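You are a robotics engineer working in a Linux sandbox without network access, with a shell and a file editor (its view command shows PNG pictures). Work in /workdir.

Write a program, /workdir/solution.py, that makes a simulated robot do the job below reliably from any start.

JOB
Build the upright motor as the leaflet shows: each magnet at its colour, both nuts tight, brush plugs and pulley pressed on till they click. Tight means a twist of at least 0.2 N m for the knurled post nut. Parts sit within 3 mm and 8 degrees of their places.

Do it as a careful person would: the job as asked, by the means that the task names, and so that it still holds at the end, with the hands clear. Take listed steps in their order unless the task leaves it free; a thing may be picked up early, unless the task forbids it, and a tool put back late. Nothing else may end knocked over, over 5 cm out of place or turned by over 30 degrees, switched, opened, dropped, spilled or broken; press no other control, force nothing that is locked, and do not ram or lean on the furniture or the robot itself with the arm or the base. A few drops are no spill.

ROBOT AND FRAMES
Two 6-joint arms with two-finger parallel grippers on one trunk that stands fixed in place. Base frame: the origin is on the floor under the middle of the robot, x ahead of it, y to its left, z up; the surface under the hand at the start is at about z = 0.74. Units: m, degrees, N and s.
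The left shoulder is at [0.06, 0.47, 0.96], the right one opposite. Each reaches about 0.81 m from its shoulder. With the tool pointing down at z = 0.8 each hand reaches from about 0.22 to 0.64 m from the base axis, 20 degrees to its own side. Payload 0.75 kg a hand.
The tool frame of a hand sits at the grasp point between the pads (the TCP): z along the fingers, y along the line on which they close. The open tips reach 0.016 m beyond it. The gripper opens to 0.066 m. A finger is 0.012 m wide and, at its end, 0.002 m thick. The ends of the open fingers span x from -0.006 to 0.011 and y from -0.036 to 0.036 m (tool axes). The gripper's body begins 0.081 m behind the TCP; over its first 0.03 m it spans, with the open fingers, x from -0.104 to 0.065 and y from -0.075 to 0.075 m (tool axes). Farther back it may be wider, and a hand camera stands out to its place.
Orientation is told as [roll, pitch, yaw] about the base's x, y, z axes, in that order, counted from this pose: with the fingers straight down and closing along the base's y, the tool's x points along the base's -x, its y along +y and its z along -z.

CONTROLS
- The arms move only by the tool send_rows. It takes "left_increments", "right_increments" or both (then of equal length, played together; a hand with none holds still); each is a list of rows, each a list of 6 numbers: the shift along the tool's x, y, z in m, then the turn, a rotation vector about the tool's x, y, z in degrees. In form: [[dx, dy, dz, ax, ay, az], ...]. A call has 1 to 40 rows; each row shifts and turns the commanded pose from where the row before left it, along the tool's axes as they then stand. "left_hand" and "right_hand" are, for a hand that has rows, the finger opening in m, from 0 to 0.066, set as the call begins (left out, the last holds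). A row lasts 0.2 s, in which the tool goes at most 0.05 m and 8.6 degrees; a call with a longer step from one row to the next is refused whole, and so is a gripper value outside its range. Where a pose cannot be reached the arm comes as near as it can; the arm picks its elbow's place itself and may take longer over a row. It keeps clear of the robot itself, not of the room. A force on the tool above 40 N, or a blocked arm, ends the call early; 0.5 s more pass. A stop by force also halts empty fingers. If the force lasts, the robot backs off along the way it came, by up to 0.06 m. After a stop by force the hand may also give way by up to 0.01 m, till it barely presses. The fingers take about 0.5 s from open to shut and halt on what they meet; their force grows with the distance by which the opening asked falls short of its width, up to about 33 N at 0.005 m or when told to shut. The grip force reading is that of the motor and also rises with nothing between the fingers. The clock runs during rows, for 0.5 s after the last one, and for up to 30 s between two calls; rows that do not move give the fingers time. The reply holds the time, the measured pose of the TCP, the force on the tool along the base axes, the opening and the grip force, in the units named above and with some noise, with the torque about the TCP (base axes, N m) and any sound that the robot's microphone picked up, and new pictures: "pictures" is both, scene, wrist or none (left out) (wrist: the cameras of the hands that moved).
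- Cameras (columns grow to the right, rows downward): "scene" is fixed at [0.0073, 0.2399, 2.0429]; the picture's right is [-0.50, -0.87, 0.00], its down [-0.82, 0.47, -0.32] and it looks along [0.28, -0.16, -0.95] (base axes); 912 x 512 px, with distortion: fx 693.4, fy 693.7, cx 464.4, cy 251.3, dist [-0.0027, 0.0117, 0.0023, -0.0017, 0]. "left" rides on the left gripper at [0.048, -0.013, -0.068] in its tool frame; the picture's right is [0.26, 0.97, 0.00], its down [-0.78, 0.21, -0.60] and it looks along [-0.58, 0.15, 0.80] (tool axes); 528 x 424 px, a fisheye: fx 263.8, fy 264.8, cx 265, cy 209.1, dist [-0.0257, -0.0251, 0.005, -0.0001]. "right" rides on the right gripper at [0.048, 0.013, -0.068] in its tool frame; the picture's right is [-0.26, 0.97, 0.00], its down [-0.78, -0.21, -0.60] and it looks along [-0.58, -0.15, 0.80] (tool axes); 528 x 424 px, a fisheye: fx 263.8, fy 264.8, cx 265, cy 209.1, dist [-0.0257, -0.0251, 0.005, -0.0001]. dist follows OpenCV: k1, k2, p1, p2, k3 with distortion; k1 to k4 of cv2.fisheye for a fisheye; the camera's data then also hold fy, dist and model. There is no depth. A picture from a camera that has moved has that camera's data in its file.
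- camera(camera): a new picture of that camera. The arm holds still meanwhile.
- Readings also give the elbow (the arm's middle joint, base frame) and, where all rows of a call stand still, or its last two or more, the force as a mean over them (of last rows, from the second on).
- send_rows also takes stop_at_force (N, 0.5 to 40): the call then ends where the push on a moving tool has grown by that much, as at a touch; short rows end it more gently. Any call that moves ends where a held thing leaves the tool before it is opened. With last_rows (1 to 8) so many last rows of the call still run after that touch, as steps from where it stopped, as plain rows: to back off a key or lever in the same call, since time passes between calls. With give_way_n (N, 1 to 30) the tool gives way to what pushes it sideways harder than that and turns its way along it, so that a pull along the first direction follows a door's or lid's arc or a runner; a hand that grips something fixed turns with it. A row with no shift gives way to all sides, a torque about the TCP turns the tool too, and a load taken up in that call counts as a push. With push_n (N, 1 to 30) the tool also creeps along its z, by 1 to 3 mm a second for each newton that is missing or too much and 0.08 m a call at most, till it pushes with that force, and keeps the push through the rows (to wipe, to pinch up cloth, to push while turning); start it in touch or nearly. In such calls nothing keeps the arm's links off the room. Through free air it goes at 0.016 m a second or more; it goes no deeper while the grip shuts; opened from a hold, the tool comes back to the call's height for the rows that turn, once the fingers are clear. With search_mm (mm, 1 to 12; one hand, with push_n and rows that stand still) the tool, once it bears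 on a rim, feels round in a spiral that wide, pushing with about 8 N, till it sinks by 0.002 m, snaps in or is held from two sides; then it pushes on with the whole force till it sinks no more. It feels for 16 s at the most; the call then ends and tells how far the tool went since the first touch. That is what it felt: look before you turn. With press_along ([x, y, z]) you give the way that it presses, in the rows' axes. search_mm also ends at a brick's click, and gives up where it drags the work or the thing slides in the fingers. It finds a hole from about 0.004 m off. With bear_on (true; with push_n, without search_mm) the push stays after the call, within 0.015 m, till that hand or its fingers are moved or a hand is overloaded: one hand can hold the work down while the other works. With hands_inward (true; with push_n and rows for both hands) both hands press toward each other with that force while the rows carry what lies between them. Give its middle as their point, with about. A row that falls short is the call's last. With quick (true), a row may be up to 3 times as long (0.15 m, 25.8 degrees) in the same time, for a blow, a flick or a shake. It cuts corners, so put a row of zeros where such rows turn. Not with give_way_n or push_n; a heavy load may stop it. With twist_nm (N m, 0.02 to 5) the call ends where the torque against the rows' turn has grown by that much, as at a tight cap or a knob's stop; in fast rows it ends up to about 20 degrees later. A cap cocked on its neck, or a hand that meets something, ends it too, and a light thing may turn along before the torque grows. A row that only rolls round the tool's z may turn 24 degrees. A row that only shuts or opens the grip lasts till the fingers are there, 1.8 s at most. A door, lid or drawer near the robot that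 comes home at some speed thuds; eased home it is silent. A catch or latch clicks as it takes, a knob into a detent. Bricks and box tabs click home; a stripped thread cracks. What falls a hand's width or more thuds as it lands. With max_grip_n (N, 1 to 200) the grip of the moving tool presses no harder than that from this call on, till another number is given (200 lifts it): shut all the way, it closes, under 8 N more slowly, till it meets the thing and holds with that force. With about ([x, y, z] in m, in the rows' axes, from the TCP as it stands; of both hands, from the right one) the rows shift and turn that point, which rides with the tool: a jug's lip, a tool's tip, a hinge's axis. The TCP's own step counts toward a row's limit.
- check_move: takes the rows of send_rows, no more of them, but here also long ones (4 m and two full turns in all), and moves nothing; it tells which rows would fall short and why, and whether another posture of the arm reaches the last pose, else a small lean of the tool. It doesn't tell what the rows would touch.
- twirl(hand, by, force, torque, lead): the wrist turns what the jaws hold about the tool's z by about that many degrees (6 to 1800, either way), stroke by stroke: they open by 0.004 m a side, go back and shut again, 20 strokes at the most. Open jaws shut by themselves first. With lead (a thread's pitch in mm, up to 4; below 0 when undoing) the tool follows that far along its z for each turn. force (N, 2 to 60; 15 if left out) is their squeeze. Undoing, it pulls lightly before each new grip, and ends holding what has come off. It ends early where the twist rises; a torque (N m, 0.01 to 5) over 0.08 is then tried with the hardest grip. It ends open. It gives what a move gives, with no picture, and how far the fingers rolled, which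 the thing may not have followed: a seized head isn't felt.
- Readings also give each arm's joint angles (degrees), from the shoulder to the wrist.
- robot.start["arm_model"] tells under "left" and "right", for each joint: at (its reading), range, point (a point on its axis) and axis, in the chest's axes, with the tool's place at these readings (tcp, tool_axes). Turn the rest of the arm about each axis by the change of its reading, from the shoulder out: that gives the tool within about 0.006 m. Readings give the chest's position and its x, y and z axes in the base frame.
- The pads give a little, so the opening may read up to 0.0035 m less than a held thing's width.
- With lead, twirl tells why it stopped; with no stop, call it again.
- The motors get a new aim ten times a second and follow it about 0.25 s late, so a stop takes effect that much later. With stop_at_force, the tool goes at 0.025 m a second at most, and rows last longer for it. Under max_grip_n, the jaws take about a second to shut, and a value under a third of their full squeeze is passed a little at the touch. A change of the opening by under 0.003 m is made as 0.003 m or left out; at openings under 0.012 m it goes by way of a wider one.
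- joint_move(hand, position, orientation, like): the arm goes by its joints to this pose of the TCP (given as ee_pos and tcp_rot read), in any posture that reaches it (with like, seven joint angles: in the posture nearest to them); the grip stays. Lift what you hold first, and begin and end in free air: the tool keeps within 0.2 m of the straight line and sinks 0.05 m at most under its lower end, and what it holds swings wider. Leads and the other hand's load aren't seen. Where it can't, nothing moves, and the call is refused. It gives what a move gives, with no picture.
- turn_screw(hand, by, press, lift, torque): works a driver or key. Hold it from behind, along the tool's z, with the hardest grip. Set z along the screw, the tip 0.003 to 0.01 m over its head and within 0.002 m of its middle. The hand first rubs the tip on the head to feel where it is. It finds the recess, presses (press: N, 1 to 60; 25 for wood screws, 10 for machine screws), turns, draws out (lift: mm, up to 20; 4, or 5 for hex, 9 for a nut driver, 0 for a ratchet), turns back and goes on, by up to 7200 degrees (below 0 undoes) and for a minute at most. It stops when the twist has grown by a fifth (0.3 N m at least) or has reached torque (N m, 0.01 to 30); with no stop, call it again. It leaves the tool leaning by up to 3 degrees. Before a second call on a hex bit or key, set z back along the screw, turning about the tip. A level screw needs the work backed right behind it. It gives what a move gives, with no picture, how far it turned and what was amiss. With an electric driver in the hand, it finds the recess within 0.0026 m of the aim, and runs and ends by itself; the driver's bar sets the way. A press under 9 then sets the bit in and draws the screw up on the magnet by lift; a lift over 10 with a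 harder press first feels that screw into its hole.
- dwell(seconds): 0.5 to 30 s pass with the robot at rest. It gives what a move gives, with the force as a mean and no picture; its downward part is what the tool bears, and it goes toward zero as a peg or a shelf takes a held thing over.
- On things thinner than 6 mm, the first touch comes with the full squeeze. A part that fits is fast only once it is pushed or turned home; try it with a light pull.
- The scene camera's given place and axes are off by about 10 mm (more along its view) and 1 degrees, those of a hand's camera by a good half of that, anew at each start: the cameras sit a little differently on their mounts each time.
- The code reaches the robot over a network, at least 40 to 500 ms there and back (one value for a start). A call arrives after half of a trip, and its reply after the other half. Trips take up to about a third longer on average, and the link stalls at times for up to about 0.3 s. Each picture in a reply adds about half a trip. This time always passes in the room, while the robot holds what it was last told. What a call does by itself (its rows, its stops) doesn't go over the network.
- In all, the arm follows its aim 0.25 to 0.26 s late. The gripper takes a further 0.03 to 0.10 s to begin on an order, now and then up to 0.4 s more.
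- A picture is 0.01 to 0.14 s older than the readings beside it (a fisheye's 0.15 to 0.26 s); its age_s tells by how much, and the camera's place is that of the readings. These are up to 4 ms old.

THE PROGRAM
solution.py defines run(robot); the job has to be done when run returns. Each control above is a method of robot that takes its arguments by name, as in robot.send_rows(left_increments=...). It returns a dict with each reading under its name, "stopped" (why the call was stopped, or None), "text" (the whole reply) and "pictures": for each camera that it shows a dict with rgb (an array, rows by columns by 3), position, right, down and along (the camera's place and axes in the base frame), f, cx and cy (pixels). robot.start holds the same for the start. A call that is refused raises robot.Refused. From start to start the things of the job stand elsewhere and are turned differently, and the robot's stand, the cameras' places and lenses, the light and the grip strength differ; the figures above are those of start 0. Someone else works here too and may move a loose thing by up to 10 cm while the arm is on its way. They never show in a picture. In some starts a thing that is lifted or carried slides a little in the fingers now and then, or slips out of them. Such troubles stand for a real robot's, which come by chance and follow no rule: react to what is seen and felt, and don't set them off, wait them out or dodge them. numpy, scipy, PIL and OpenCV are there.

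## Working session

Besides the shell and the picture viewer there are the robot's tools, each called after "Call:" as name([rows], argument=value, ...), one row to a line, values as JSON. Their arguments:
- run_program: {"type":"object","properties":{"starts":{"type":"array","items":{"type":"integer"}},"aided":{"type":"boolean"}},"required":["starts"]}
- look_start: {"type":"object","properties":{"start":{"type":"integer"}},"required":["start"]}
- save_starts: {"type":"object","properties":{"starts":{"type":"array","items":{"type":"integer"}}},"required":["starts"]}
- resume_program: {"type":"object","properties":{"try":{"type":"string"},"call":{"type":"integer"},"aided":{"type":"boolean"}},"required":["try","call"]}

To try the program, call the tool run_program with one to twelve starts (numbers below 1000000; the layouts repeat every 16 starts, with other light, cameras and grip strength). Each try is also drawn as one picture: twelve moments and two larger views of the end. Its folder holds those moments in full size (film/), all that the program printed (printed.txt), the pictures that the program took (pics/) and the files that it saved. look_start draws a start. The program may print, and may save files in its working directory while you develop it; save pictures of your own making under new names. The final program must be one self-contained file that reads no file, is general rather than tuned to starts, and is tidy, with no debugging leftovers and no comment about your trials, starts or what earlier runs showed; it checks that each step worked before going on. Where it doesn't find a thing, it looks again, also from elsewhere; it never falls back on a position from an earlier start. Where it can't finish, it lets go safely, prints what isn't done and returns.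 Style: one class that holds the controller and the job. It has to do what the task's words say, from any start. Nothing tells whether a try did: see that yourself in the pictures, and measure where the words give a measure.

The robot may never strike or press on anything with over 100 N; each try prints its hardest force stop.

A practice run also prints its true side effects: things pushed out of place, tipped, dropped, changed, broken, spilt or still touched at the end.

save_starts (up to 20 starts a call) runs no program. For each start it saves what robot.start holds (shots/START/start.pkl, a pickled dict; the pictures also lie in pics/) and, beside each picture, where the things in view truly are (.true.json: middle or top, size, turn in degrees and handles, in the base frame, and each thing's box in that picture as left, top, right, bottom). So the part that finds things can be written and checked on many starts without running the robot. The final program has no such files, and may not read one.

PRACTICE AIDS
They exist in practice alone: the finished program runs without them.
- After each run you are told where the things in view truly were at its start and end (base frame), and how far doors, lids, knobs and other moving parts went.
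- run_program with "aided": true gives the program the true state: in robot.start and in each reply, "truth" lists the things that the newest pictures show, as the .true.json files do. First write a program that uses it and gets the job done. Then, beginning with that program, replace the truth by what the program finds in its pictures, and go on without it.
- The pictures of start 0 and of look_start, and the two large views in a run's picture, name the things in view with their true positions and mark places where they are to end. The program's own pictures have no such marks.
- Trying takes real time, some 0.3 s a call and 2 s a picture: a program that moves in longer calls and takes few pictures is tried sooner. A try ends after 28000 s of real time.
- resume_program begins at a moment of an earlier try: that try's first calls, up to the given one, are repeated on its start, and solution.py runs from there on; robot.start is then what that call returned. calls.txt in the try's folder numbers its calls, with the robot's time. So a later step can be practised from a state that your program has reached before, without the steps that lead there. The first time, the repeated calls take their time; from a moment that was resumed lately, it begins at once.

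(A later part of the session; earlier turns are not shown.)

```bash
cd /workdir && sed -n 330,350p src/g_handling.py && cat src/f_seeing.py
```

```text
                return
            except RuntimeError as mishap:
                print(f'while standing clear: {mishap}')

    def build(self):
        to_do = [name for name, *_ in STEPS]
        while to_do and self.install(self.parts[to_do[0]]):
            self.debug('DONE', None, None, None, to_do[0])
            del to_do[0]
        self.stand_clear()
        print('Not done: ' + ', '.join(to_do) if to_do else 'The motor is built.')


def run(robot):
    MotorBuilder(robot).build()
    # ---------------------------------------------------------- finding things

    def debug(self, *a): pass

    def note_sighting(self, view, found):
        """Adds a fit of the motor if it is sound, then solves for the foot's place and for both arms' joint offsets."""
        self.sightings.pop((view.hand, *view.angles), None)
        if found.support < 0.7 - 0.08 * self.parts['ring'].fitted or found.seen < 60:
            return False
        self.sightings[(view.hand, *view.angles)] = invert(view.camera) @ found.pose, min(found.seen / 250, 1)

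        def unpack(x):
            return shift(*x[:3]) @ turn('z', x[3]), {'left': x[4:10], 'right': x[10:]}

        def errors(x):
            foot, offsets = unpack(x)
            terms = [(x[2] - TABLE_HEIGHT) / 1.5, x[4:10] / JOINT_OFFSET_SPREAD, x[10:] / JOINT_OFFSET_SPREAD]
            for (hand, *q), (seen, weight) in self.sightings.items():
                arm = self.arms[hand]
                error = to_six(invert(foot) @ forward(arm.shoulder, q + offsets[hand]) @ arm.mount @ seen)
                terms.append(weight * error / [0.5, 0.5, 0.5, 0.25, 0.25, 0.2])
            return np.hstack(terms)

        start = np.r_[found.pose[:3, 3], heading(found.pose[:2, 0]), self.arms['left'].offsets, self.arms['right'].offsets]
        foot, offsets = unpack(least_squares(errors, start, loss='soft_l1', f_scale=2).x)
        self.move_motor(foot)
        self.table = foot[2, 3]
        for hand in HANDS:
            self.arms[hand].offsets = offsets[hand]
        return True

    def move_motor(self, foot):
        for part in self.parts.values():
            if part.fitted:
                part.pose = foot @ invert(self.foot) @ part.pose
        self.foot = foot

    def find_foot(self, hand):
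        middle = np.array([430, 0]) if self.foot is None else self.foot[:2, 3]
        body, others = self.motor()
        riders = [(rider, invert(self.foot) @ pose) for rider, pose in others if length(pose[:2, 3] - middle) < 50]
        for offset in ((0, 0), (0, 130), (0, -130), (-100, 0), (100, 0)):
            view = self.look_at(hand, middle + offset, 290)
            found = spot_motor(view, body, self.table, riders)
            if self.foot is not None:
                found = max(found, fit_motor(view, body, self.foot, 8, others), key=lambda fitted: fitted.support)
            self.debug('spot', None, FOOT, found, hand)
            if self.note_sighting(view, found):
                return view
        raise RuntimeError('the motor foot is nowhere to be seen')

    def sight_motor(self, view, doubt):
        body, others = self.motor()
        found = fit_motor(self.situate(view), body, self.foot, doubt, others)
        self.debug('calibrate', None, FOOT, found, to_six(invert(self.foot) @ found.pose))
        return self.note_sighting(view, found)

    def survey(self, hand):
        """Pictures of this arm's side of the table. Those that show the foot tell how far the joints lie from their readings."""
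        round_foot = [((0, 0), 235, 0, 35, 50), ((0, 0), 235, 0, 35, -50), ((0, 0), 240, -20, 45, 0), ((0, 0), 240, 20, 25, 0)]
        veer = (0, 25, -25)[self.surveys % 3]
        round_table = [((x, HANDS[hand] * y), 250, 0, 17 + x // 20, veer)
                       for x, y in ((140, 60), (-140, 30), (-150, 130), (-140, 230), (0, 230), (140, 220))]
        views = [self.find_foot(hand)]
        for offset, *stance in round_foot + round_table:
            views.append(self.look_at(hand, self.foot[:2, 3] + offset, *stance))
            if not self.sight_motor(views[-1], 8) and len(views) < 6:
                self.sight_motor(views[-1], 18)
        if sum(self.sight_motor(view, 6) for view in views) < 5:
            raise RuntimeError('the motor foot is not seen in one place from all sides')
        return views

    def get_bearings(self):
        """Calibrates both arms and finds all loose parts."""
        loose = [part for part in self.parts.values() if not part.fitted]
        for part in loose:
            part.pose = part.last_seen = None
        self.oriented, self.sightings = False, {}
        views = self.survey('right') + self.survey('left')
        self.spot_parts([self.situate(view) for view in views], loose, self.foot[:2, 3] + [15, 15], (230, 315))
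        self.oriented, self.surveys = True, self.surveys + 1
        if self.area is None:
            places = [pose[:2, 3] for _, pose in self.scenery()]
            self.area = Delaunay(np.vstack([places, self.foot[:2, 3] + lattice((100, 150), (100, 150))]))

    def spot_parts(self, views, parts, middle, span):
        """Finds loose parts within a span round a place: the large ones first, and each standing or lying as usual first."""
        corner, size = middle - span, (2 * np.array(span) / CELL).astype(int)
        plan_at = cache(lambda height: edge_plan(views, corner, size, self.table + height))
        for usual, part in product((True, False), sorted(parts, key=lambda part: -len(part.kind.skin))):
            kind, others = part.kind, self.scenery()
            rests = [rest for rest in kind.rests if usual == (is_lying(rest) == is_lying(kind.rests[0]))]
            rests += [shift(z=kind.sunk)] * bool(usual and kind.sunk)
            if part.pose is not None or not rests:
                continue
            free = np.ones(size, np.float32)
            for body, pose in others:
                if body is not BLOCK.body:
                    cells = ((apply(pose, skin_of(body))[:, :2] - corner) / CELL).astype(np.int32)
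                    cv2.fillConvexPoly(free, cv2.convexHull(cells[:, ::-1].copy()), 0)
            found = max((examine(views, kind, shift(*corner, self.table) @ pose, others)
                         for rest in rests for pose in likely_places(plan_at, free, kind, rest)), key=lambda rated: rated.merit)
            self.debug('spotted', None, None, found, (part.name, found.merit, apply(invert(self.foot) @ found.pose, kind.middle), tilt(found.pose)))
            if found.merit > 0.48:
                part.pose = found.pose

    def lose(self, part, near, how):
        part.pose, part.last_seen, part.fitted = None, near, False
        raise RuntimeError(f'the {part.name} {how}')

    def find(self, part):
        """Makes sure that the foot and this part are known, and looks for what has gone astray."""
        for lost in self.parts.values():
            if self.oriented and lost.last_seen is not None:
                hand, near, lost.last_seen = self.nearer_hand(lost.last_seen), lost.last_seen[:2, 3], None
                views = [self.look_at(hand, near + offset, 225, slant=20)
                         for offset in ((50, 60), (50, -60), (-60, -60), (-60, 60))]
                self.spot_parts(views, [lost], near, (150, 150))
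        if part.pose is None or not self.oriented:
            self.get_bearings()
        if part.pose is None:
            raise RuntimeError(f'the {part.name} is nowhere to be seen')

    # ---------------------------------------------------------- measuring from near by

    def refit_loose(self, part, view, doubt):
        """Fits a loose part that lies within so many mm of where it was last seen."""
        others, middle = self.scenery(part), shift(*apply(part.pose, part.kind.middle))
        yaws = (0,) if turns_freely(part.kind, part.pose) else range(-9, 10, 3)
        poses = [middle @ turn('z', yaw) @ invert(middle) @ part.pose for yaw in yaws]
        poses = search(view, part.kind.body, poses, lattice((doubt, doubt, 0), (doubt / 10, doubt / 10, 1)), 1.2, others)
        return fit_resting([view], part.kind, poses[:3], others, 1.0)

    def confirm(self, part, view, doubt):
        """Measures a loose part anew. Seen from low down, a small shift is rather put down to the table's height."""
        found = self.refit_loose(part, view, doubt)
        self.debug('rest', view, part.kind.body, found, (part.name, to_six(invert(part.pose) @ found.pose)))
        if found.support < 0.55:
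            self.lose(part, part.pose, 'is not where it was')
        before, now = (apply(pose, part.kind.middle) for pose in (part.pose, found.pose))
        sight = now - view.camera[:3, 3]
        trust = sight / np.square([doubt / 4, doubt / 4, 0.7])
        part.pose = shift(*sight * (trust @ (before - now)) / (trust @ sight)) @ found.pose

    def confirm_neighbours(self, part, view):
        """Checks that the loose things in plain sight round a part have not been moved."""
        for other in self.parts.values():
            if other is not part and other.pose is not None and not other.fitted:
                skin = apply(other.pose, other.kind.skin)
                if length(skin.mean(0) - view.camera[:3, 3]) < 260 and in_sight(view, skin, self.scenery(other)).mean() > 0.8:
                    found = self.refit_loose(other, view, 6)
                    self.debug('neighbour', None, None, found, other.name)
                    if found.support < 0.35:
                        self.lose(other, other.pose, 'is not where it was')

    def fit_held(self, hand, view, loosened):
        """Fits the part between the fingers, in which it only turns when it has been loosened.

        The picture tells little of its distance, so that is kept unless the part has slid up or down.
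        """
        part, expected, others = self.arms[hand].held, self.carried(hand), self.scenery()
        body, pivot = part.kind.body, self.tool(hand) @ shift(*FINGERTIP) @ turn('y', heading(SIGHT[::-2]))
        angles, play = (range(-18, 19, 3), 2) if loosened else ((0,), 0.05)

        def change(found):
            return to_six(invert(pivot) @ found.pose @ invert(expected) @ pivot)

        def merit(found):
            return found.seen * (found.support - 0.3 - length(change(found) * [1, 2, 1, 0.5, 0.5, 0.5]) / 90)

        poses = [pivot @ turn('y', angle) @ invert(pivot) @ expected for angle in angles]
        poses = search(view, body, poses, lattice((5, 2, 8), (0.5, 0.5, 1)) @ pivot[:3, :3].T, 1.0, others)
        found = max((fit([view], body, pose, [1.5, 0.5, 1.5, play + 0.3, play, play + 0.5], others, frame=pivot)
                     for pose in (expected, *poses[:5])), key=merit)
        moved, up = change(found)[:3] - [0, 0, part.illusion], pivot[2, :3]
        trust = up / np.square([0.4, 2, max(0.8, 42 / np.ptp(part.kind.skin[:, 0]))])
        slide, noise = trust @ moved / (trust @ up), max(2.2, 3.5 / np.sqrt(trust @ up))
        slide *= slide < -noise or loosened and slide > noise
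        if found.seen:
            ray = visible_edges(view, body, found.pose, others)[0].mean(0) - view.camera[:3, 3]
            found.pose = shift(*ray * (slide * up[2] - change(found)[2]) / (ray @ pivot[:3, 2])) @ found.pose
        found.illusion = np.clip(part.illusion + 0.5 * (moved[2] - slide * up[2]), -2, 2)
        self.debug('held', view, body, found, (change(found), 'loose', moved, 'slide', slide, loosened))
        return found

    def refit_held(self, hand, view):
        """Measures how the part sits between the fingers, and tells whether it could be made out."""
        part = self.arms[hand].held
        found = self.fit_held(hand, view, part.struck)
        if found.support < 0.65 and not part.struck:
            turned = self.fit_held(hand, view, True)
            found = turned if turned.support > found.support + 0.12 else found
        if found.support > 0.45:
            part.grip, part.illusion = invert(found.pose) @ self.tool(hand), found.illusion
        view.obstacles.append((part.kind.body, self.carried(hand)))
        return found.support > 0.45

    def refit_motor(self, view):
        """Measures the foot anew, and takes the fitted parts along with it."""
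        body, others = self.motor()
        level = shift(*self.foot[:2, 3], self.table) @ turn('z', heading(self.foot[:2, 0]))
        for doubt, yaws in ((4, (0,)), (12, range(-4, 5, 2)), (24, range(-15, 16, 3))):
            shifts = lattice((doubt, doubt, 0), (doubt / 16, doubt / 16, 1))
            pose = search(view, body, [level @ turn('z', yaw) for yaw in yaws], shifts, 1.2, others)[0]
            found = fit([view], body, pose, [2, 2, 0.3, 0.05, 0.05, 1], others)
            self.debug('foot', view if found.support < 0.7 else None, body, found, to_six(invert(self.foot) @ found.pose))
            if found.seen < 50:
                return
            if found.support > 0.6:
                self.move_motor(found.pose)
                return
        if found.support < 0.45 and found.seen > 100:
            self.oriented = False
            raise RuntimeError('the motor foot is not where it was')

    def refit_host(self, part, view):
        """Measures how a fitted part lies within its play."""
        seat, others = self.foot @ part.seat, self.scenery(part)
        play, lean = (0.2, 0.5 if self.parts['bridge'].fitted else 3) if part.kind is ARMATURE else (1, 0)
        poses = [seat @ from_six([0, 0, 0, *angles]) for angles in lattice((lean, lean, 0), (1, 1, 1))]
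        poses = search(view, part.kind.body, poses, lattice((2 * play, 2 * play, 0), (0.4, 0.4, 1)), 1.0, others)
        spread = [play, play, 0.3, lean + 0.05, lean + 0.05, 1 if part.kind is BRIDGE else 0.01]
        found = best_fit([view], part.kind.body, [part.pose, *poses[:3]], spread, others, prior=seat)
        self.debug('host', view, part.kind.body, found, (part.name, to_six(invert(seat) @ found.pose)))
        if found.support > 0.6 and found.seen > 40:
            part.pose = found.pose

    def gap_under(self, part, view):
        """Measures how far above its seat a part stands in the motor; infinite if it is not seen there."""
        self.refit_motor(view)
        seat, others = self.foot @ part.seat, self.scenery(part)
        poses = [search(view, part.kind.body, [shift(z=z) @ seat], lattice((2, 2, 1), (0.5, 0.5, 1)), 1.0, others)[0]
                 for z in (0, 3, 6, 9)]
        spread = [0.4, 0.4, 3, 2, 2, 0.01 if part.kind.spins is ALL_ROUND else 4]
        found = best_fit([view], part.kind.body, poses, spread, others, prior=seat)
        self.debug('placed', view, part.kind.body, found, to_six(invert(seat) @ found.pose))
        if found.support < 0.62 or found.seen < 20 or not lines_up(part.kind, seat, found.pose):
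            return np.inf
        part.pose = found.pose
        return found.pose[2, 3] - seat[2, 3]

    def check_seated(self, hand, part, proud):
        """Checks from where the hand is, and if need be from elsewhere, that a part is down on its seat."""
        gap = self.gap_under(part, self.look(hand))
        for bearing in (-15, 20):
            if gap > proud + 2.6:
                gap = min(gap, self.gap_under(part, self.look_at(hand, self.foot[:2, 3], 215, bearing, 40)))
        if gap == np.inf:
            self.lose(part, self.foot, 'is not on its seat')
        if gap > proud + 2.6:
            part.fitted = False
            raise RuntimeError(f'the {part.name} stands {gap:.0f} mm above its seat')
```

```bash
cd /workdir && cat src/e_control.py
```

```text
# ------------------------------------------------------------------ the controller and the job

WIDE_OPEN = 66.0
TABLE_HEIGHT, DECK_FRONT, DECK_TOP = 740.0, 173.0, 866.0
JOINT_OFFSET_SPREAD = np.array([2.0, 1, 1, 3, 2, 3])
JOINT_STIFFNESS = np.array([43, 265, 227, 78, 37, 10.4])  # N m a radian
JOINT_READINESS = np.array([0.12, 0.08, 1, 1, 1, 1])  # waist and shoulder hardly follow small steps
SET_DOWN_COST = 5.0
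NUT_OPENING = 36.0
TIGHT_TWIST, AMPLE_TWIST = 0.2, 0.31  # N m


def poor_sight(tools, kind):
    """The cost of watching a held part from so low that distances are hard to tell, or from so high that it hides its pin."""
    angle = np.degrees(np.arccos(-tools[..., 2, :3] @ SIGHT))
    return (np.maximum(angle - 45, 0) / 15) ** 2 + (kind is PLUG) * (np.maximum(23 - angle, 0) / 6) ** 2


def cheapest_chain(start, table, seat):
    """Stances (station, carry, place) from the start to the seat, with up to two stops on the table between."""
    relay = table.costs.min(2)
    remaining, onward = [seat.costs.min((1, 2))], []
    for _ in range(2):
        onward.append(relay + remaining[-1][:, None])
        remaining.append((relay + onward[-1].min(0)).min(1) + SET_DOWN_COST)
    totals = start.costs.min((1, 2)) + np.array(remaining)
    if totals.min() == np.inf:
        return None
    stops, carry = np.unravel_index(totals.argmin(), totals.shape)
    chain = [(start, carry, 0)]
    for costs in onward[:stops][::-1]:
        place = (relay[carry] + costs.min(0)).argmin()
        chain += [(table, carry, place), (table, costs[:, place].argmin(), place)]
        carry = chain[-1][1]
    return chain + [(seat, carry, 0)]


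class MotorBuilder:
    """Drives both arms and puts the motor together. A step that goes wrong raises a RuntimeError."""

    def __init__(self, robot):
        self.robot, self.reply = robot, robot.start
        self.table, self.foot, self.area = TABLE_HEIGHT, None, None
        self.oriented, self.surveys, self.sightings = False, 0, {}
        self.clicked = False
        self.parts = {name: Record(name=name, kind=kind, seat=seat, mouths=mouths, pose=None, last_seen=None, fitted=False,
                                   done=False, failures=[])
                      for name, kind, seat, mouths in (*STEPS, ('parts block', BLOCK, None, None))}
        self.arms = {}
        chest = shift(*np.multiply(robot.start['chest position'], 1000))
        for hand in HANDS:
            shoulder = apply(chest, np.multiply(robot.start['arm_model'][hand]['point'][1], 1000))
            self.arms[hand] = Record(shoulder=shoulder, offsets=np.zeros(6), command=self.reading(hand),
                                     mount=self.camera_mount(hand), held=None, parked=False)

    # ---------------------------------------------------------- readings

    def reading(self, hand):
        pose = shift(*np.multiply(self.reply[hand + '_ee_pos'], 1000))
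        pose[:3, :3] = Rotation.from_euler('xyz', self.reply[hand + '_tcp_rot'], degrees=True).as_matrix()
        return pose @ POINTING_DOWN

    def angles(self, hand):
        """The joint angles as the motors read them."""
        return joints(self.arms[hand].shoulder, self.reading(hand))

    def aims(self, hand):
        """The joint angles as they are commanded."""
        return joints(self.arms[hand].shoulder, self.arms[hand].command)

    def tool(self, hand):
        """Where the tool truly is."""
        arm = self.arms[hand]
        return forward(arm.shoulder, self.angles(hand) + arm.offsets)

    def carried(self, hand):
        """The true pose of what the hand holds."""
        return self.tool(hand) @ invert(self.arms[hand].held.grip)

    def opening(self, hand):
        return 1000 * self.reply[hand + '_gripper_width']

    def wrist_torque(self, hand):
        """The torque with which the wrist turns clockwise, its own friction included."""
        return -np.dot(self.reply[hand + '_torque'], self.reading(hand)[:3, 2])

    def camera_mount(self, hand):
        """The camera's true pose on the tool."""
        picture = self.reply['pictures'][hand]
        camera = shift(*np.multiply(picture['position'], 1000))
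        camera[:3, :3] = Rotation.from_matrix(np.transpose([picture[k] for k in ('right', 'down', 'along')])).as_matrix()
        return locate_camera(picture, invert(self.reading(hand)) @ camera, self.opening(hand))

    def look(self, hand):
        self.send(hand, [], pictures='wrist')
        view = make_view(self.reply['pictures'][hand])
        view.hand, view.angles, view.jaws = hand, self.angles(hand), fingers(self.opening(hand))
        return self.situate(view)

    def situate(self, view):
        """Sets where a picture was taken from, by what is now known of the arm."""
        arm = self.arms[view.hand]
        tool = forward(arm.shoulder, view.angles + arm.offsets)
        view.camera, view.obstacles = tool @ arm.mount, [(view.jaws, tool)]
        return view

    # ---------------------------------------------------------- motion

    def play(self, hand, rows, end, opening=None, **options):
        """Plays rows that lead the command to the pose end. Tells why the robot stopped them, if it did."""
        arm = self.arms[hand]
        options[hand + '_increments'] = (np.array(rows, float) / [1000, 1000, 1000, 1, 1, 1]).tolist()
        if opening is not None:
            options[hand + '_hand'] = float(np.clip(opening, 0, WIDE_OPEN)) / 1000
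        try:
            self.reply = self.robot.send_rows(**options)
        except self.robot.Refused as refusal:
            raise RuntimeError(f'a move was refused: {refusal}') from refusal
        stopped = self.reply['stopped']
        arm.command = self.reading(hand) if stopped or 'out of reach' in self.reply['text'] else end
        arm.parked = False
        self.clicked |= any(sound in str(self.reply.get('heard')) for sound in ('snap', 'click'))
        self.debug('stopped', None, None, None, stopped) if stopped else None
        self.debug('heard', None, None, None, self.reply['heard']) if self.reply.get('heard') else None
        self.debug('reach', None, None, None, [l for l in self.reply['text'].split('\n') if 'reach' in l]) if 'out of reach' in self.reply['text'] else None
        if arm.held and self.opening(hand) < max(arm.held.width - 5, 1):
            part, arm.held = arm.held, None
            self.squeeze(hand, part.width + 5)
            self.lose(part, self.tool(hand), 'is not between the fingers any more')
        return stopped

    def send(self, hand, path, rest=1, may_stop=False, **options):
        """Plays a path of joint angles, given as the motors are to read them. Tells whether it ran to its end."""
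        arm = self.arms[hand]
        waypoints, commands = [arm.command, *(forward(arm.shoulder, q) for q in path)], []
        for a, b in zip(waypoints, waypoints[1:]):
            step = to_six(invert(a) @ b)
            count = int(max(length(step[:3]) / 45, length(step[3:]) / 8)) + 1
            commands += [blend(a, b, (i + 1) / count) for i in range(count)]
        commands += waypoints[-1:] * rest
        for first in range(0, len(commands), 40):
            rows, reached = [], arm.command
            for command in commands[first:first + 40]:
                step = to_six(invert(reached) @ command)
                rows.append(np.r_[step[:3].round(1), step[3:].round(2)])  # as the robot rounds them
                reached = reached @ from_six(rows[-1])
            stopped = self.play(hand, rows, reached, **options)
            if stopped and not may_stop:
                raise RuntimeError(f'the {hand} arm was {stopped}')
            if stopped:
                return False
        return True

    def roll(self, hand, angle, step, wait=0, **options):
        """Turns the wrist alone, after waiting some rows for the fingers. Tells why it was stopped, if it was."""
        q, count = self.aims(hand), int(abs(angle) / step) + 1
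        each = round(angle / count, 2)
        stopped = self.play(hand, [[0] * 6] * wait + [[0, 0, 0, 0, 0, each]] * count,
                            self.arms[hand].command @ turn('z', each * count), **options)
        if stopped:
            self.send(hand, [np.r_[q[:5], self.angles(hand)[5]]], rest=0, may_stop=True)
        return stopped

    def squeeze(self, hand, opening, **options):
        return self.send(hand, [], rest=4, opening=opening, **options)

    def reachable(self, hand, tool, reach=590):
        """The pose, drawn toward the shoulder as far as is needed to reach it."""
        wrist = apply(tool, [0, 0, -WRIST_TO_TCP]) - self.arms[hand].shoulder
        spare = min(np.sqrt(reach ** 2 - wrist[2] ** 2) / length(wrist[:2]) - 1, 0)
        return shift(*(spare * wrist[:2])) @ tool

    def aloft(self, hand, tool):
        """The pose, raised until the hand and what it holds pass over everything on the table."""
        points = skin_of(fingers(WIDE_OPEN) + HOUSING)
        held = self.arms[hand].held
        if held:
            points = np.vstack([points, apply(invert(held.grip), held.kind.skin)])
        return self.reachable(hand, shift(z=max(self.table + 132 - apply(tool, points)[:, 2].min(), 0)) @ tool)

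    def travel(self, hand, goal, opening=None, rest=1):
        """Goes up, across and down to a true pose. The fingers take a new opening only when they are up."""
        arm = self.arms[hand]

        def upright_way(tool):
            heights = np.arange(0, self.aloft(hand, tool)[2, 3] - tool[2, 3], 14)
            return [joints(arm.shoulder, self.reachable(hand, shift(z=z) @ tool, 594)) - arm.offsets for z in heights]

        start = self.tool(hand)
        ends = [joints(arm.shoulder, self.aloft(hand, tool)) for tool in (start, goal)]
        count = int(np.abs(ends[1] - ends[0]) @ [1 / 3, 1 / 5, 1 / 5, 1 / 9, 1 / 9, 1 / 9]) + 2
        across = [joints(arm.shoulder, self.aloft(hand, forward(arm.shoulder, q))) - arm.offsets
                  for q in np.linspace(*ends, count)]
        up = upright_way(start)[1:] + across[:1]
        if opening is not None and len(up) > 1:
            self.send(hand, up, rest=0)
            up = []
        self.send(hand, up + across + upright_way(goal)[::-1], rest=rest, opening=opening)

    def park(self, hand):
        side = HANDS[hand]
        if not self.arms[hand].parked:
            self.travel(hand, shift(300, side * 420, self.table + 260) @ turn('z', -side * 12) @ POINTING_DOWN, rest=0)
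            self.arms[hand].parked = True

    def make_way_for(self, hand):
        for other in HANDS:
            if other != hand:
                self.park(other)

    def nearer_hand(self, pose):
        return min(HANDS, key=lambda hand: length(pose[:2, 3] - self.arms[hand].shoulder[:2]))

    def look_at(self, hand, place, distance, bearing=0, slant=25, roll=0):
        """Takes a picture from the shoulder's side that has a place on the table in its clear part."""
        arm, target = self.arms[hand], np.array([max(place[0], 240), place[1], self.table])
        facing = turn('z', heading(target - arm.shoulder) + HANDS[hand] * bearing)
        for lean in range(slant - 20, 50, 3):
            tool = facing @ turn('y', -lean) @ turn('z', roll) @ POINTING_DOWN
            sight = apply(tool @ turn('y', -20), [0, 0, distance])
            tool[:3, 3] = target - sight - apply(tool, arm.mount[:3, 3])
            tool[:3, 3] += sight / sight[2] * max(self.table + 155 - tool[2, 3], 0)
            if length(apply(tool, [0, 0, -WRIST_TO_TCP]) - arm.shoulder) < 575:
                break
        self.make_way_for(hand)
        self.travel(hand, tool, WIDE_OPEN)
        return self.look(hand)

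    # ---------------------------------------------------------- fine motion

    def glide(self, hand, goal, pace=8.0, **options):
        """Moves straight to a true pose, taking the joints' present lag along."""
        shoulder, start = self.arms[hand].shoulder, self.tool(hand)
        lag = self.aims(hand) - joints(shoulder, start)
        way = to_six(invert(start) @ goal)
        count = int(max(length(way[:3]) / pace, length(way[3:]) / 5)) + 1
        shares = np.linspace(0, 1, count + 1)[1:]
        self.send(hand, [joints(shoulder, blend(start, goal, share)) + lag for share in shares], **options)

    def lift(self, hand, height):
        self.glide(hand, self.reachable(hand, shift(z=height) @ self.tool(hand), 596), pace=5)

    def settle(self, hand, goal, tolerance=1.2, tries=5, point=FINGERTIP):
        """Corrects the arm in free air until a point on the tool is where it lies in a true pose."""
        arm = self.arms[hand]
        for _ in range(tries):
            off = to_six(invert(goal @ shift(*point)) @ self.tool(hand) @ shift(*point))
            if length(off[:3]) < tolerance and length(off[3:5]) < 1 and abs(off[5]) < tolerance / 2:
                return
            if length(off[:3]) < 4 and length(off[3:5]) < 1:
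                self.bounce(hand, self.steer(hand, self.aims(hand), point, -0.7 * goal[:3, :3] @ off[:3], -0.7 * off[5]))
            else:
                self.bounce(hand, self.aims(hand) + 0.8 * (joints(arm.shoulder, goal) - arm.offsets - self.angles(hand)))
        self.debug('unsettled', None, None, None, to_six(invert(goal @ shift(*point)) @ self.tool(hand) @ shift(*point)))

    def steer(self, hand, q, point, way, spin=0.0):
        """Joint angles that move a point on the tool a short way and spin the tool, by the joints that follow best."""
        shoulder = self.arms[hand].shoulder
        at = forward(shoulder, q) @ shift(*point)
        rates = np.transpose([to_six(invert(at) @ forward(shoulder, q + 0.01 * unit) @ shift(*point)) for unit in np.eye(6)])
        wanted = np.r_[way @ at[:3, :3] * 4 / max(length(way), 4), spin]
        return q + JOINT_READINESS * np.linalg.lstsq(100 * rates[[0, 1, 2, 5]] * JOINT_READINESS, wanted, rcond=None)[0]

    def bounce(self, hand, q, height=22.0):
        """Comes down onto the joint angles from above, which takes up the play and repeats better than a small step."""
        shoulder = self.arms[hand].shoulder
        up = joints(shoulder, self.reachable(hand, shift(z=height) @ forward(shoulder, q), 600)) - q
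        self.send(hand, [q + share * up for share in (1, 1, 1, 0.7, 0.45, 0.3, 0.15, 0)], give_way_n=30)

    def loaded(self, hand, q, point, force):
        """Joint aims that make the arm, stopped at the angles q, press down with a force at a point on the tool."""
        shoulder = self.arms[hand].shoulder
        levers = [apply(forward(shoulder, q + 0.01 * unit) - forward(shoulder, q), point)[2] for unit in np.eye(6)]
        return q - np.degrees(force * np.array(levers) / np.radians(10) / JOINT_STIFFNESS)

    # ---------------------------------------------------------- planning

    def strain(self, hand, tools):
        """How awkward tool poses are for an arm; infinite where it cannot work."""
        shoulder = self.arms[hand].shoulder
        q, reach = joints(shoulder, tools), length(tools[..., :3, 3] - WRIST_TO_TCP * tools[..., :3, 2] - shoulder)
        cost = ((np.maximum(reach - 550, 0) / 25) ** 2 + (np.maximum(q[..., 1] - 64, 0) / 2.5) ** 2 + (q[..., 3] / 100) ** 2
                + (np.maximum(40 - q[..., 4], 0) / 15) ** 2 + (q[..., 5] / 130) ** 2 + 7.5 * (1 + tools[..., 2, 2]) + 30 * tools[..., 2, 1] ** 2)
        lowest = (tools[..., 2, :3] @ HOUSING_CORNERS.T).min(-1) + tools[..., 2, 3]
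        works = ((reach < 592) & (reach > 250) & (q[..., 1] < 68.5) & (np.abs(q[..., 3]) < 130) & (q[..., 4] > 18)
                 & (q[..., 4] < 118) & (np.abs(q[..., 5]) < 165) & (lowest > self.table + 10))
        return np.where(works, cost, np.inf)

    def scenery(self, *without):
        """The bodies that stand on the table, with their poses; the foot comes first."""
        return [(FOOT, self.foot)] + [(part.kind.body, part.pose) for part in self.parts.values()
                                      if part.pose is not None and not any(part is other for other in without)]

    def motor(self):
        """The foot as one body with the bridge and the nuts once they are tight, and the rest of the scenery."""
        firm = [self.parts[name] for name in ('bridge', 'left nut', 'right nut') if self.parts['right nut'].done]
        return FOOT + [placed(solid, part.seat) for part in firm for solid in part.kind.body], self.scenery(*firm)[1:]

    def cloud(self, without):
        return np.vstack([apply(pose, skin_of(body)) for body, pose in self.scenery(without)])

    def crowding(self, hand, tool, opening, cloud):
        """The cost of having the hand so near to the robot's own body and to other things."""
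        arm, jaws = self.arms[hand], fingers(opening)
        points = apply(forward(arm.shoulder, joints(arm.shoulder, tool) - arm.offsets), skin_of(jaws + HOUSING))
        if ((points[:, 0] < DECK_FRONT) & (points[:, 2] < DECK_TOP)).any():
            return np.inf
        room = min(clearance(jaws, tool, cloud), clearance(HOUSING, tool, cloud) - 4)
        return np.inf if room < 1.2 else (max(7 - room, 0) / 2.5) ** 2

    def free_opening(self, hand, tool, part):
        """How wide the fingers can open round a part without coming near anything else."""
        cloud = self.cloud(part)
        slope = abs(tool[2, 1]) * (apply(tool, FINGERTIP)[2] < self.table + 12)

        def cost(opening):
            lopsided = max((opening + part.width) / 2 * slope - 4.5, 0)
            return (min(self.crowding(hand, tool, opening, cloud), 20 + opening) + lopsided ** 2
                    - 1.8 * np.log(opening - part.width))

        return min((min(part.width + spare, WIDE_OPEN) for spare in (26, 20, 15, 11, 8, 5)), key=cost)

    def free_places(self, part, rest):
        """The part's poses in this rest on bare table, within the area that the parts came from."""
        radius = length(apply(rest, part.kind.skin)[:, :2]).max()
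        spots = self.foot[:2, 3] + lattice((300, 300), (30, 30))
        spots = spots[self.area.find_simplex(spots) >= 0]
        spots = spots[KDTree(self.cloud(part)[:, :2]).query(spots)[0] > radius + 25]
        yaws = (0,) if turns_freely(part.kind, rest) else range(0, 360, 20)
        return [shift(*spot, self.table) @ turn('z', yaw) @ rest for spot in spots for yaw in yaws]

    def route(self, part, rest):
        """The next carry of a part: to its seat, or to a place on the table, in this rest, from which it gets there.

        The chain of stances is chosen by strain; crowding, which takes longer to reckon, is added for those chosen.
        """
        kind, cloud = part.kind, self.cloud(part)
        carries = list(carries_for(kind, tilt(part.pose) > 45))

        def station(poses, rise, spare, inexact):
            costs = [np.maximum(*(self.strain(carry.hand, shift(z=z) @ poses @ carry.grip) for z in (0, rise)))
                     + (0 if carry.exact else inexact * carry.clumsy) for carry in carries]
            return Record(poses=poses, costs=np.array(costs), spare=spare, checked=set())

        places = self.free_places(part, rest)
        start = station(equivalents(kind, [part.pose], range(-32, 33, 8)), 40, 8, 1)
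        table = station(equivalents(kind, places), 40, 10, 1) if places else start
        seat = station(equivalents(kind, [shift(z=3) @ self.foot @ part.seat @ kind.entry]),
                       part.mouths[0].height - part.seat[2, 3] + 11, 5, np.inf)
        seat.costs += [poor_sight(seat.poses @ carry.grip, kind) for carry in carries]
        for failure in part.failures:
            start.costs[[carry.hand == failure.hand and np.abs(carry.grip - failure.grip)[:3, :3].max() < 0.15
                         for carry in carries]] += 3
        settled = False
        while not settled:
            chain, settled = cheapest_chain(start, table, seat), True
            if not chain:
                return None
            for stop, i, place in chain:
                stance, carry = (i, place, stop.costs[i, place].argmin()), carries[i]
                if stance not in stop.checked:
                    tool = stop.poses[stance[1:]] @ carry.grip
                    stop.costs[stance] += self.crowding(carry.hand, tool, carry.width + stop.spare, cloud)
                    stop.checked.add(stance)
                    settled = False
        plan = carries[chain[0][1]]
        plan.start, plan.end = (stop.poses[place, stop.costs[i, place].argmin()] for stop, i, place in chain[:2])
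        plan.seat = invert(self.foot) @ shift(z=-3) @ plan.end if chain[1][0] is seat else None
        self.debug('route', None, None, None, (part.name, [(carries[c].hand[0], round(float(stop.costs[c, p].min()), 1)) for stop, c, p in chain], tilt(plan.start @ plan.grip @ POINTING_DOWN), tilt(plan.end @ plan.grip @ POINTING_DOWN), plan.width))
        return plan

    def plan_carry(self, part):
        """Plans for a part. Where that cannot be taken, a loose one of the same kind takes its turn."""
        twins = [other for other in self.parts.values()
                 if other.kind is part.kind and other is not part and other.pose is not None and not other.fitted]
        for twin in (part, *twins):
            part.pose, twin.pose = twin.pose, part.pose
            for rest in sorted(part.kind.rests, key=lambda pose: length(pose[2, :3] - part.pose[2, :3])):
                plan = self.route(part, rest)
                if plan:
                    return plan
        self.oriented = False
        raise RuntimeError(f'no arm can take the {part.name} to its place')

    def easiest(self, hand, tools, part, opening, costs=0):
        """The least cost of strain and crowding among tool poses at a part, and the number of that pose."""
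        cloud, best = self.cloud(part), (np.inf, 0)
        costs = costs + np.maximum(self.strain(hand, tools), self.strain(hand, shift(z=25) @ tools))
        for i in np.argsort(costs):
            if costs[i] < best[0]:
                best = min(best, (costs[i] + self.crowding(hand, tools[i], opening, cloud), i))
        return best

    def stance_over(self, part, point, opening):
        """The hand and tool pose that most easily bring the fingers' toe to a true point on a fitted part."""
        tools = np.array([shift(*point) @ turn('z', bearing) @ turn('y', -lean) @ POINTING_DOWN @ shift(*-TOE)
                          for bearing in range(0, 360, 15) for lean in range(0, 31, 5)])
        (cost, i), hand = min((self.easiest(hand, tools, part, opening), hand) for hand in HANDS)
        if cost == np.inf:
            raise RuntimeError(f'no arm can reach the {part.name} on the motor')
        return hand, tools[i]

    def place_for(self, hand):
        """Where to put the held part down: as near to where it came from as the present grip allows."""
        part = self.arms[hand].held
        rest = min(part.kind.rests, key=lambda pose: length(pose[2, :3] - part.home[2, :3]))
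        poses = equivalents(part.kind, [part.home, *self.free_places(part, rest)]).reshape(-1, 4, 4)
        detours = length(poses[:, :2, 3] - part.home[:2, 3]) / 30
        return poses[self.easiest(hand, poses @ part.grip, part, part.width + 8, detours)[1]]
```

```bash
cd /workdir && for s in 1 3 4 8 9; do echo "== $s"; grep -h -E "route|MISHAP|DONE|shut|at grasp|felt" runs/041_start$s/printed.txt | awk '/red magnet/{f=1} f' | cut -c1-190 | sed -n 1,200p | awk '/DONE.*ring/{g=1} g' | head -14; done; cat dev/drops.py
```

```text
== 1
== 3
== 4
== 8
== 9
import sys, traceback
sys.path.insert(0, '/workdir/dev')
from rig import Logged, instrument, np
import motor as m

NAMES = ['ring', 'red magnet', 'blue magnet', 'left nut', 'right nut']
TIP = {'left nut': 'down', 'right nut': 'side', 'red magnet': 'side'}


def upset(b, part):
    """lays a part down another way up by the program's own handling, then forgets where it is"""
    how = TIP[part.name]
    for rest in {'down': [part.kind.rests[1], m.upside_down(13)], 'side': [part.kind.rests[1]], 'side2': [part.kind.rests[1]]}[how]:
        carries = list(m.carries_for(part.kind, True)); places = b.free_places(part, rest); cloud = b.cloud(part)
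        starts = m.equivalents(part.kind, [part.pose], range(-32, 33, 8))[0]; ends = m.equivalents(part.kind, places).reshape(-1, 4, 4); best = (np.inf,)
        for c in carries:
            if not c.exact: continue
            s = b.strain(c.hand, starts @ c.grip); e = b.strain(c.hand, ends @ c.grip)
            if s.min() + e.min() < best[0]:
                (cs, i), (ce, j) = b.easiest(c.hand, starts @ c.grip, part, c.width + 8), b.easiest(c.hand, ends @ c.grip, part, c.width + 8)
                if cs + ce < best[0]: best = (cs + ce, c, starts[i], ends[j])
        if best[0] == np.inf: raise RuntimeError('no way to upset it')
        plan = best[1]; plan.start, plan.end = best[2:]
        b.debug('UPSET', None, None, None, (part.name, best[0]))
        b.pick(part, plan); b.set_down(plan.hand, plan.end); part.failures.clear()
    part.last_seen, part.pose = part.pose, None


def run(robot):
    R = Logged(robot)
    try:
        b = m.MotorBuilder(R); instrument(b, R); b.screw_down = lambda nut: None
        for name in NAMES:
            part = b.parts[name]
            if name in TIP:
                try: b.find(part); upset(b, part)
                except RuntimeError as e: print('upset failed', name, e); b.debug('MISHAP', None, None, None, e)
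            if not b.install(part): print(name, 'FAILED'); part.fitted = False
            else: b.debug('DONE', None, None, None, name)
            if 'nut' in name: part.done = False; part.pose = m.shift(z=5.5) @ part.pose if part.fitted else part.pose
        print('time', R.log[-1]['r']['time_s'], 'calls', len(R.log))
    except Exception:
        traceback.print_exc(file=sys.stdout)
    finally:
        R.save()
```

```bash
cd /workdir && cat dev/g; cat dev/rig.py; cat dev/wrapper.py; for s in 1 3 4; do echo "== $s"; W=170 dev/g 041_start$s 0 400 'route|MISHAP|DONE|shut|at grasp|felt|UPSET' | head -24; done
```

```text
#!/bin/bash
# g RUN a z [pattern]: debug lines between calls a and z
awk -v a=$2 -v z=$3 '$1>=a && $1<=z' /workdir/runs/$1/debug.txt | grep -v "neighbour\|calibrate" | grep -E "${4:-.}" | sed 's/  */ /g; s/\[ /[/g; s/ \]/]/g; s/stopped in row//; s/; the commanded pose.*//' | cut -c1-${W:-150}
"""dev harness: logs calls, checkpoints the builder"""
import pickle, numpy as np, time, os, cv2, glob
cv2.setNumThreads(1)
np.set_printoptions(precision=2, suppress=True, linewidth=200)
class Logged:
    base=0
    def __init__(s, robot):
        s._r=robot; s.start=robot.start; s.Refused=robot.Refused; s.log=[dict(name='start',kw={},r=robot.start,tag='')]; s.tag=''
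    def __getattr__(s,name):
        def f(**kw):
            r=getattr(s._r,name)(**kw); s.log.append(dict(name=name,kw=kw,r=r,tag=s.tag)); return r
        return f
    def save(s): pickle.dump(s.log,open('log.pkl','wb'))
def truth(r,name): return [t for t in r.get('truth',[]) if name in t['name']]
def true_pose(t):
    """pose of a part (my frames) from a truth entry"""
    import motor as m
    c=np.array(t['centre'])*1e3; n=t['name']; yaw=t['yaw']; h=t['size'][2]*1e3
    if 'foot' in n or 'block' in n: yaw+=90
    if 'plug' in n and c[2]<750: return m.shift(*c)@m.turn('z',yaw)@m.turn('y',-90)@m.shift(z=-15.5)
    if 'plug' in n: h=31
    M=m.shift(*c)@m.turn('z',yaw)@m.shift(z=-h/2)
    return M@m.shift(-5.9) if 'magnet' in n else M
def layout(s):
    import json
    d={}
    for f in glob.glob(f'/workdir/shots/{s%16}/pics/*.true.json'):
        for t in json.load(open(f))['things']:
            if 'centre' in t and 'size' in t: d[(t['name'],tuple(t['centre']))]=t
    return list(d.values())
def true_poses(things,correct=np.eye(4)):
    import motor as m
    out={}
    for name in [s[0] for s in m.STEPS]+['parts block']:
        key={'ring':'yoke ring','left nut':'nut','right nut':'nut','left plug':'brush plug','right plug':'brush plug'}.get(name,name)
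        T=sorted([t for t in things if key in t['name']],key=lambda t:-t['centre'][1])
        if T: out[name]=correct@true_pose(T[-1] if 'right' in name else T[0])
    return out
def fill(b,things,correct=np.eye(4)):
    import motor as m
    for k,v in true_poses(things,correct).items(): b.parts[k].pose=v
    b.area=m.Delaunay(np.vstack([[pose[:2,3] for _,pose in b.scenery()],b.foot[:2,3]+m.lattice((100,150),(100,150))]))
def overlay(view,body,pose,others=(),out=420,half=None):
    import motor as m
    _,uv,_,_=m.visible_edges(view,body,pose,others)
    if not len(uv): uv=np.array([[264.,212]]); half=200
    c=(uv.min(0)+uv.max(0))/2; half=half or (uv.max(0)-uv.min(0)).max()/2+14; s=out/2/half
    im=cv2.warpAffine(view.lens['rgb'][:,:,::-1],np.array([[-s,0,out/2+s*c[0]],[0,-s,out/2+s*c[1]]]),(out,out),flags=cv2.INTER_CUBIC)
    im=(255*(im/255.)**.75).astype(np.uint8)
    for u in uv: cv2.circle(im,tuple(int(v) for v in (out/2-(u-c)*s)*4),3,(0,255,0),-1,cv2.LINE_8,2)
    return im
KINDS='RING RED_MAGNET BLUE_MAGNET ARMATURE COLLAR BRIDGE NUT PLUG PULLEY BLOCK'.split()
def instrument(b,R,folder='dbg'):
    os.makedirs(folder,exist_ok=True); out=open('debug.txt','a')
    def debug(tag,view,body,found,info=None):
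        n=len(R.log)-1+R.base; line=f"{n} {tag} "+(f"sup {found.support:.2f} n {found.seen:.0f} " if found is not None else '')+(' '.join(str(x if isinstance(x,(str,list,bool)) else np.round(x,2)) for x in info) if isinstance(info,tuple) else str(info))
        if tag=='DONE':
            line+=f" t={b.reply['time_s']:.0f} "+str([(t['name'][:9],(np.array(t['centre'])*1e3).round().astype(int).tolist(),t['yaw'],t.get('tilt')) for t in [t for l in R.log if l['r'].get('pictures') for t in [l['r'].get('truth',[])]][-1] if (info.split()[-1] in t['name'] or 'foot' in t['name']) and 'centre' in t and 'size' in t])
        out.write(line+'\n'); out.flush()
        if tag in('DONE','MISHAP','route'): checkpoint(b,R,f'{n:04d}')
        if view is not None:
            im=overlay(view,body,found.pose); cv2.putText(im,f'{n} {tag} {found.support:.2f}',(4,14),0,.5,(0,0,255),1); cv2.imwrite(f"{folder}/{n:04d}_{tag.replace(' ','_')}.jpg",im)
    b.debug=debug; record_cases(b,R)
def record_cases(b,R):
    os.makedirs('cases',exist_ok=True)
    def wrap(name):
        old=getattr(b,name)
        def f(*a):
            checkpoint(b,R,f"cases/{len(R.log)-1+R.base:04d}_{name}_{a[0] if isinstance(a[0],str) else getattr(a[0],'name','')}".replace(' ','-')); return old(*a)
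        setattr(b,name,f)
    for name in 'confirm refit_held refit_motor refit_host gap_under'.split(): wrap(name)
def checkpoint(b,R,name):
    d={k:v for k,v in b.__dict__.items() if k not in('robot','debug','reply') and not callable(v)}
    import sys; m=sys.modules[type(b).__module__]
    kinds={id(getattr(m,k)):k for k in KINDS}
    class P(pickle.Pickler):
        def persistent_id(s,o): return kinds.get(id(o))
    with open(f'{name}.pkl' if '/' in name else f'ck_{name}.pkl','wb') as f: P(f).dump((d,len(R.log)-1+R.base))
def restore(b,R,path):
    import motor as m
    class U(pickle.Unpickler):
        def persistent_load(s,k): return getattr(m,k.upper(),None)
    d,R.base=U(open(path,'rb')).load(); b.__dict__.update(d); b.robot=R; b.reply=R.start
    if isinstance(b.sightings,list): b.sightings={(h,*q):(s,1) for h,q,s in b.sightings}
    names=[s[0] for s in m.STEPS]; last=max([i for i,n in enumerate(names) if b.parts[n].fitted or any(a.held is b.parts[n] for a in b.arms.values())],default=-1)
    for i,n in enumerate(names+['parts block']):
        if not hasattr(b.parts[n],'done'): b.parts[n].done=i<last
        if not hasattr(b.parts[n],'failures'): b.parts[n].failures=[]
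def notes(r): return [l for l in r['text'].split('\n') if not l.startswith(('left_','right_','chest','left joints','right joints'))]
def all_truth(log):
    d={}
    for l in log:
        for t in l['r'].get('truth',[]):
            if 'centre' in t and 'size' in t: d.setdefault((t['name'],tuple(np.round(t['centre'],2))),t)
    return list(d.values())
def resume(robot,run,n):
    """builder as it stood after call n of an earlier try (held/fitted state is that of the last checkpoint)"""
    import motor as m, dims
    L=dims.log_of(run); b=dims.builder(run,n); n0=b.robot.base; R=Logged(robot); R.base=n
    for l in L[n0+1:n+1]:
        b.reply=l['r']
        for h in m.HANDS:
            if h+'_increments' in l['kw']:
                a=b.arms[h]; a.parked=False
                for row in l['kw'][h+'_increments']: a.command=a.command@m.from_six(np.array(row)*[1e3,1e3,1e3,1,1,1])
                if l['r']['stopped']: a.command=b.reading(h)
    b.robot=R; b.reply=robot.start; instrument(b,R); return b,R
def seen_truth(b,*names): return [(t['name'][:4],(np.array(t['centre'])*1e3).round().astype(int).tolist(),t['yaw']) for t in b.reply.get('truth',[]) if any(n in t['name'] for n in names) and 'centre' in t and t['centre'][2]>.77]
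import sys, traceback
sys.path.insert(0, '/workdir/dev')
from rig import Logged, instrument
import motor


def run(robot):
    R = Logged(robot)
    try:
        b = motor.MotorBuilder(R)
        instrument(b, R)
        b.build()
        print('time', R.log[-1]['r']['time_s'], 'calls', len(R.log))
    except Exception:
        traceback.print_exc(file=sys.stdout)
    finally:
        R.save()
== 1
47 route ring [('l', 0.5), ('l', 1.5)] 20.0 20.0 58
54 at grasp [2.23 -0.89 1.39 -0.07 0.51 0.11] -2.07 -14.44 66.0 [-5.1, 3.2, 1.4]
55 shut 56.5 33.5 [-3.9, 2.6, 2.4]
72 DONE ring t=224 [('steel yok', [500, 10, 770], 91.0, 0), ('brown bea', [342, 6, 744], -86.0, 0), ('motor foo', [500, 10, 786], -90.0, 0)]
72 UPSET red magnet 7.57
79 at grasp [-0.69 -0.74 -0.96 0.02 -0.13 0.08] 0.08 -28.01 62.9 [-0.4, 2.3, 3.1]
80 shut 35.4 32.5 [-1.8, 3.4, 2.2]
99 route red magnet [('l', 3.5), ('l', 2.7), ('r', 7.0), ('r', 8.3)] 32.1 32.1 36.8
109 at grasp [-1.06 -0.09 -1.93 0.01 0.26 -0.38] 1.1 2.11 41.1 [-12.6, 8.7, 8.9]
110 felt 1.0 [-11.6, 7.5, 11.4]
111 shut 35.4 32.9 [-7.1, 2.7, 7.1]
119 route red magnet [('r', 6.9), ('r', 8.3)] 51.04 53.04 36.8
128 MISHAP the red magnet is not where it was
138 route red magnet [('r', 9.8), ('r', 8.3)] 51.04 53.04 36.8
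146 MISHAP the red magnet is not where it was
156 route red magnet [('r', 12.7), ('r', 8.3)] 51.04 53.04 36.8
163 MISHAP the red magnet is not where it was
173 route red magnet [('l', 1.8), ('l', 1.8), ('r', 7.0), ('r', 8.3)] 15.57 15.57 36.8
181 at grasp [-2.17 -3.45 -0.66 1.07 -0.06 0.06] 0.99 2.48 42.2 [-1.5, 2.3, 7.9]
182 felt 0.99 [-2.4, 3.0, 11.8]
183 shut 6.4 32.9 [-2.8, 1.6, 11.3]
184 MISHAP the red magnet was not gripped well
193 route red magnet [('l', 1.8), ('l', 1.9), ('r', 7.0), ('r', 8.3)] 15.57 15.57 36.8
205 at grasp [-1.23 -1.47 -0.64 0.46 0.05 -0.25] 0.71 2.65 42.2 [-4.6, 5.4, 8.7]
== 3
47 route ring [('l', 0.0), ('l', 0.3)] 5.0 5.0 58
52 at grasp [-0.64 0.14 -0.65 -0.08 0.21 0.15] 0.7 -14.75 65.9 [0.3, -0.4, 2.0]
53 shut 56.6 32.6 [1.4, -0.7, 3.7]
67 DONE ring t=226 [('steel yok', [451, 60, 770], 107.0, 0), ('brown bea', [568, 235, 744], -121.0, 0), ('motor foo', [450, 60, 786], -90.0, 0)]
67 UPSET red magnet 8.08
76 at grasp [-0.21 -0.53 -0.11 0.12 -0.15 0.03] -0.07 -28.38 52.0 [-3.0, 0.8, 3.8]
77 shut 35.4 33.0 [-1.6, 0.6, 1.3]
97 route red magnet [('l', 1.9), ('l', 1.5), ('r', 4.9), ('r', 8.9)] 12.0 12.0 36.8
103 at grasp [0.08 0.21 -0.68 -0.28 0.11 0.26] 0.62 2.13 41.9 [1.2, 0.4, 4.5]
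104 felt 0.52 [-1.2, 2.1, 7.8]
105 shut 35.4 33.2 [-2.4, 4.2, 7.8]
113 route red magnet [('r', 4.8), ('r', 8.9)] 46.24 58.02 36.8
124 at grasp [-1.32 -0.52 -0.36 0.24 0.15 -0.11] 1.27 1.89 42.1 [-2.4, -3.1, 4.2]
125 felt 1.26 [-6.6, -10.3, 8.6]
126 shut 35.4 33.3 [-4.9, -6.6, 6.9]
149 DONE red magnet t=456 [('red magne', [451, 81, 776], 88.0, 0), ('blue magn', [432, 161, 759], -71.0, 0), ('motor foo', [450, 60, 786], -90.0, 0)]
149 route blue magnet [('l', 0.1), ('l', 2.9)] 5.0 7.96 36.8
157 at grasp [-1.23 0.09 -0.37 0.01 0.07 0.39] 0.26 -29.94 63.0 [-1.1, 1.3, 1.5]
158 shut 35.4 33.3 [-1.3, 1.0, 4.7]
182 DONE blue magnet t=540 [('red magne', [450, 79, 776], 88.0, 0), ('blue magn', [450, 40, 776], -89.0, 0), ('motor foo', [450, 60, 786], -90.0, 0)]
182 UPSET left nut 5.37
189 at grasp [0.69 -0.41 -0.61 -0.1 0.07 0.09] -0.06 -1.77 49.8 [-4.9, 9.7, 5.0]
190 shut 23.4 32.7 [-2.1, 7.6, 4.4]
199 UPSET left nut 14.43
== 4
46 route ring [('l', 0.1), ('l', 0.1)] 5.0 5.0 58
52 at grasp [-0.9 -0.06 -0.37 0.15 -0.06 0.27] 0.29 -15.13 66.0 [1.5, -0.1, 3.2]
53 shut 56.5 33.1 [0.5, -0.5, 5.0]
70 DONE ring t=221 [('steel yok', [450, 109, 770], 91.0, 0), ('brown bea', [448, 233, 744], -172.0, 0), ('motor foo', [450, 110, 786], -90.0, 0)]
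70 UPSET red magnet 7.34
77 at grasp [1.63 0.59 -0.23 -0.05 0.18 0.05] 1.23 -28.59 48.0 [2.1, -0.3, 2.2]
78 shut 35.4 32.6 [1.5, -0.2, 4.8]
98 route red magnet [('l', 4.1), ('l', 2.9), ('l', 1.6), ('l', 4.1)] 41.47 50.0 36.8
108 at grasp [-0.64 0.27 -0.87 0.07 0.15 -0.21] 1.11 1.84 41.8 [-3.4, 0.1, 5.0]
109 felt 0.9 [-6.2, 0.5, 10.4]
110 shut 35.4 33.6 [-5.6, 1.8, 9.3]
114 MISHAP the red magnet is not between the fingers any more
123 route red magnet [('l', 3.4), ('l', 4.1), ('l', 1.6), ('l', 4.1)] 41.47 50.0 36.8
134 at grasp [0.32 -1.17 -2.39 1. -0. -0.11] 2.24 2.07 41.8 [-4.9, 1.9, 7.2]
135 felt 2.16 [-6.7, 3.0, 14.0]
136 shut 35.4 33.2 [-7.5, 3.0, 12.6]
148 route red magnet [('l', 0.9), ('l', 1.7)] 10.0 3.01 36.8
157 at grasp [0.59 -0.24 -0.92 -0.12 -0.11 -0.09] 0.8 -29.62 62.9 [0.2, -0.3, 2.1]
158 shut 35.4 33.6 [-1.2, 1.8, 4.5]
171 MISHAP the red magnet has turned between the fingers
173 MISHAP the red magnet is not between the fingers any more
229 MISHAP the red magnet is nowhere to be seen
276 MISHAP the red magnet is nowhere to be seen
323 MISHAP the red magnet is nowhere to be seen
```

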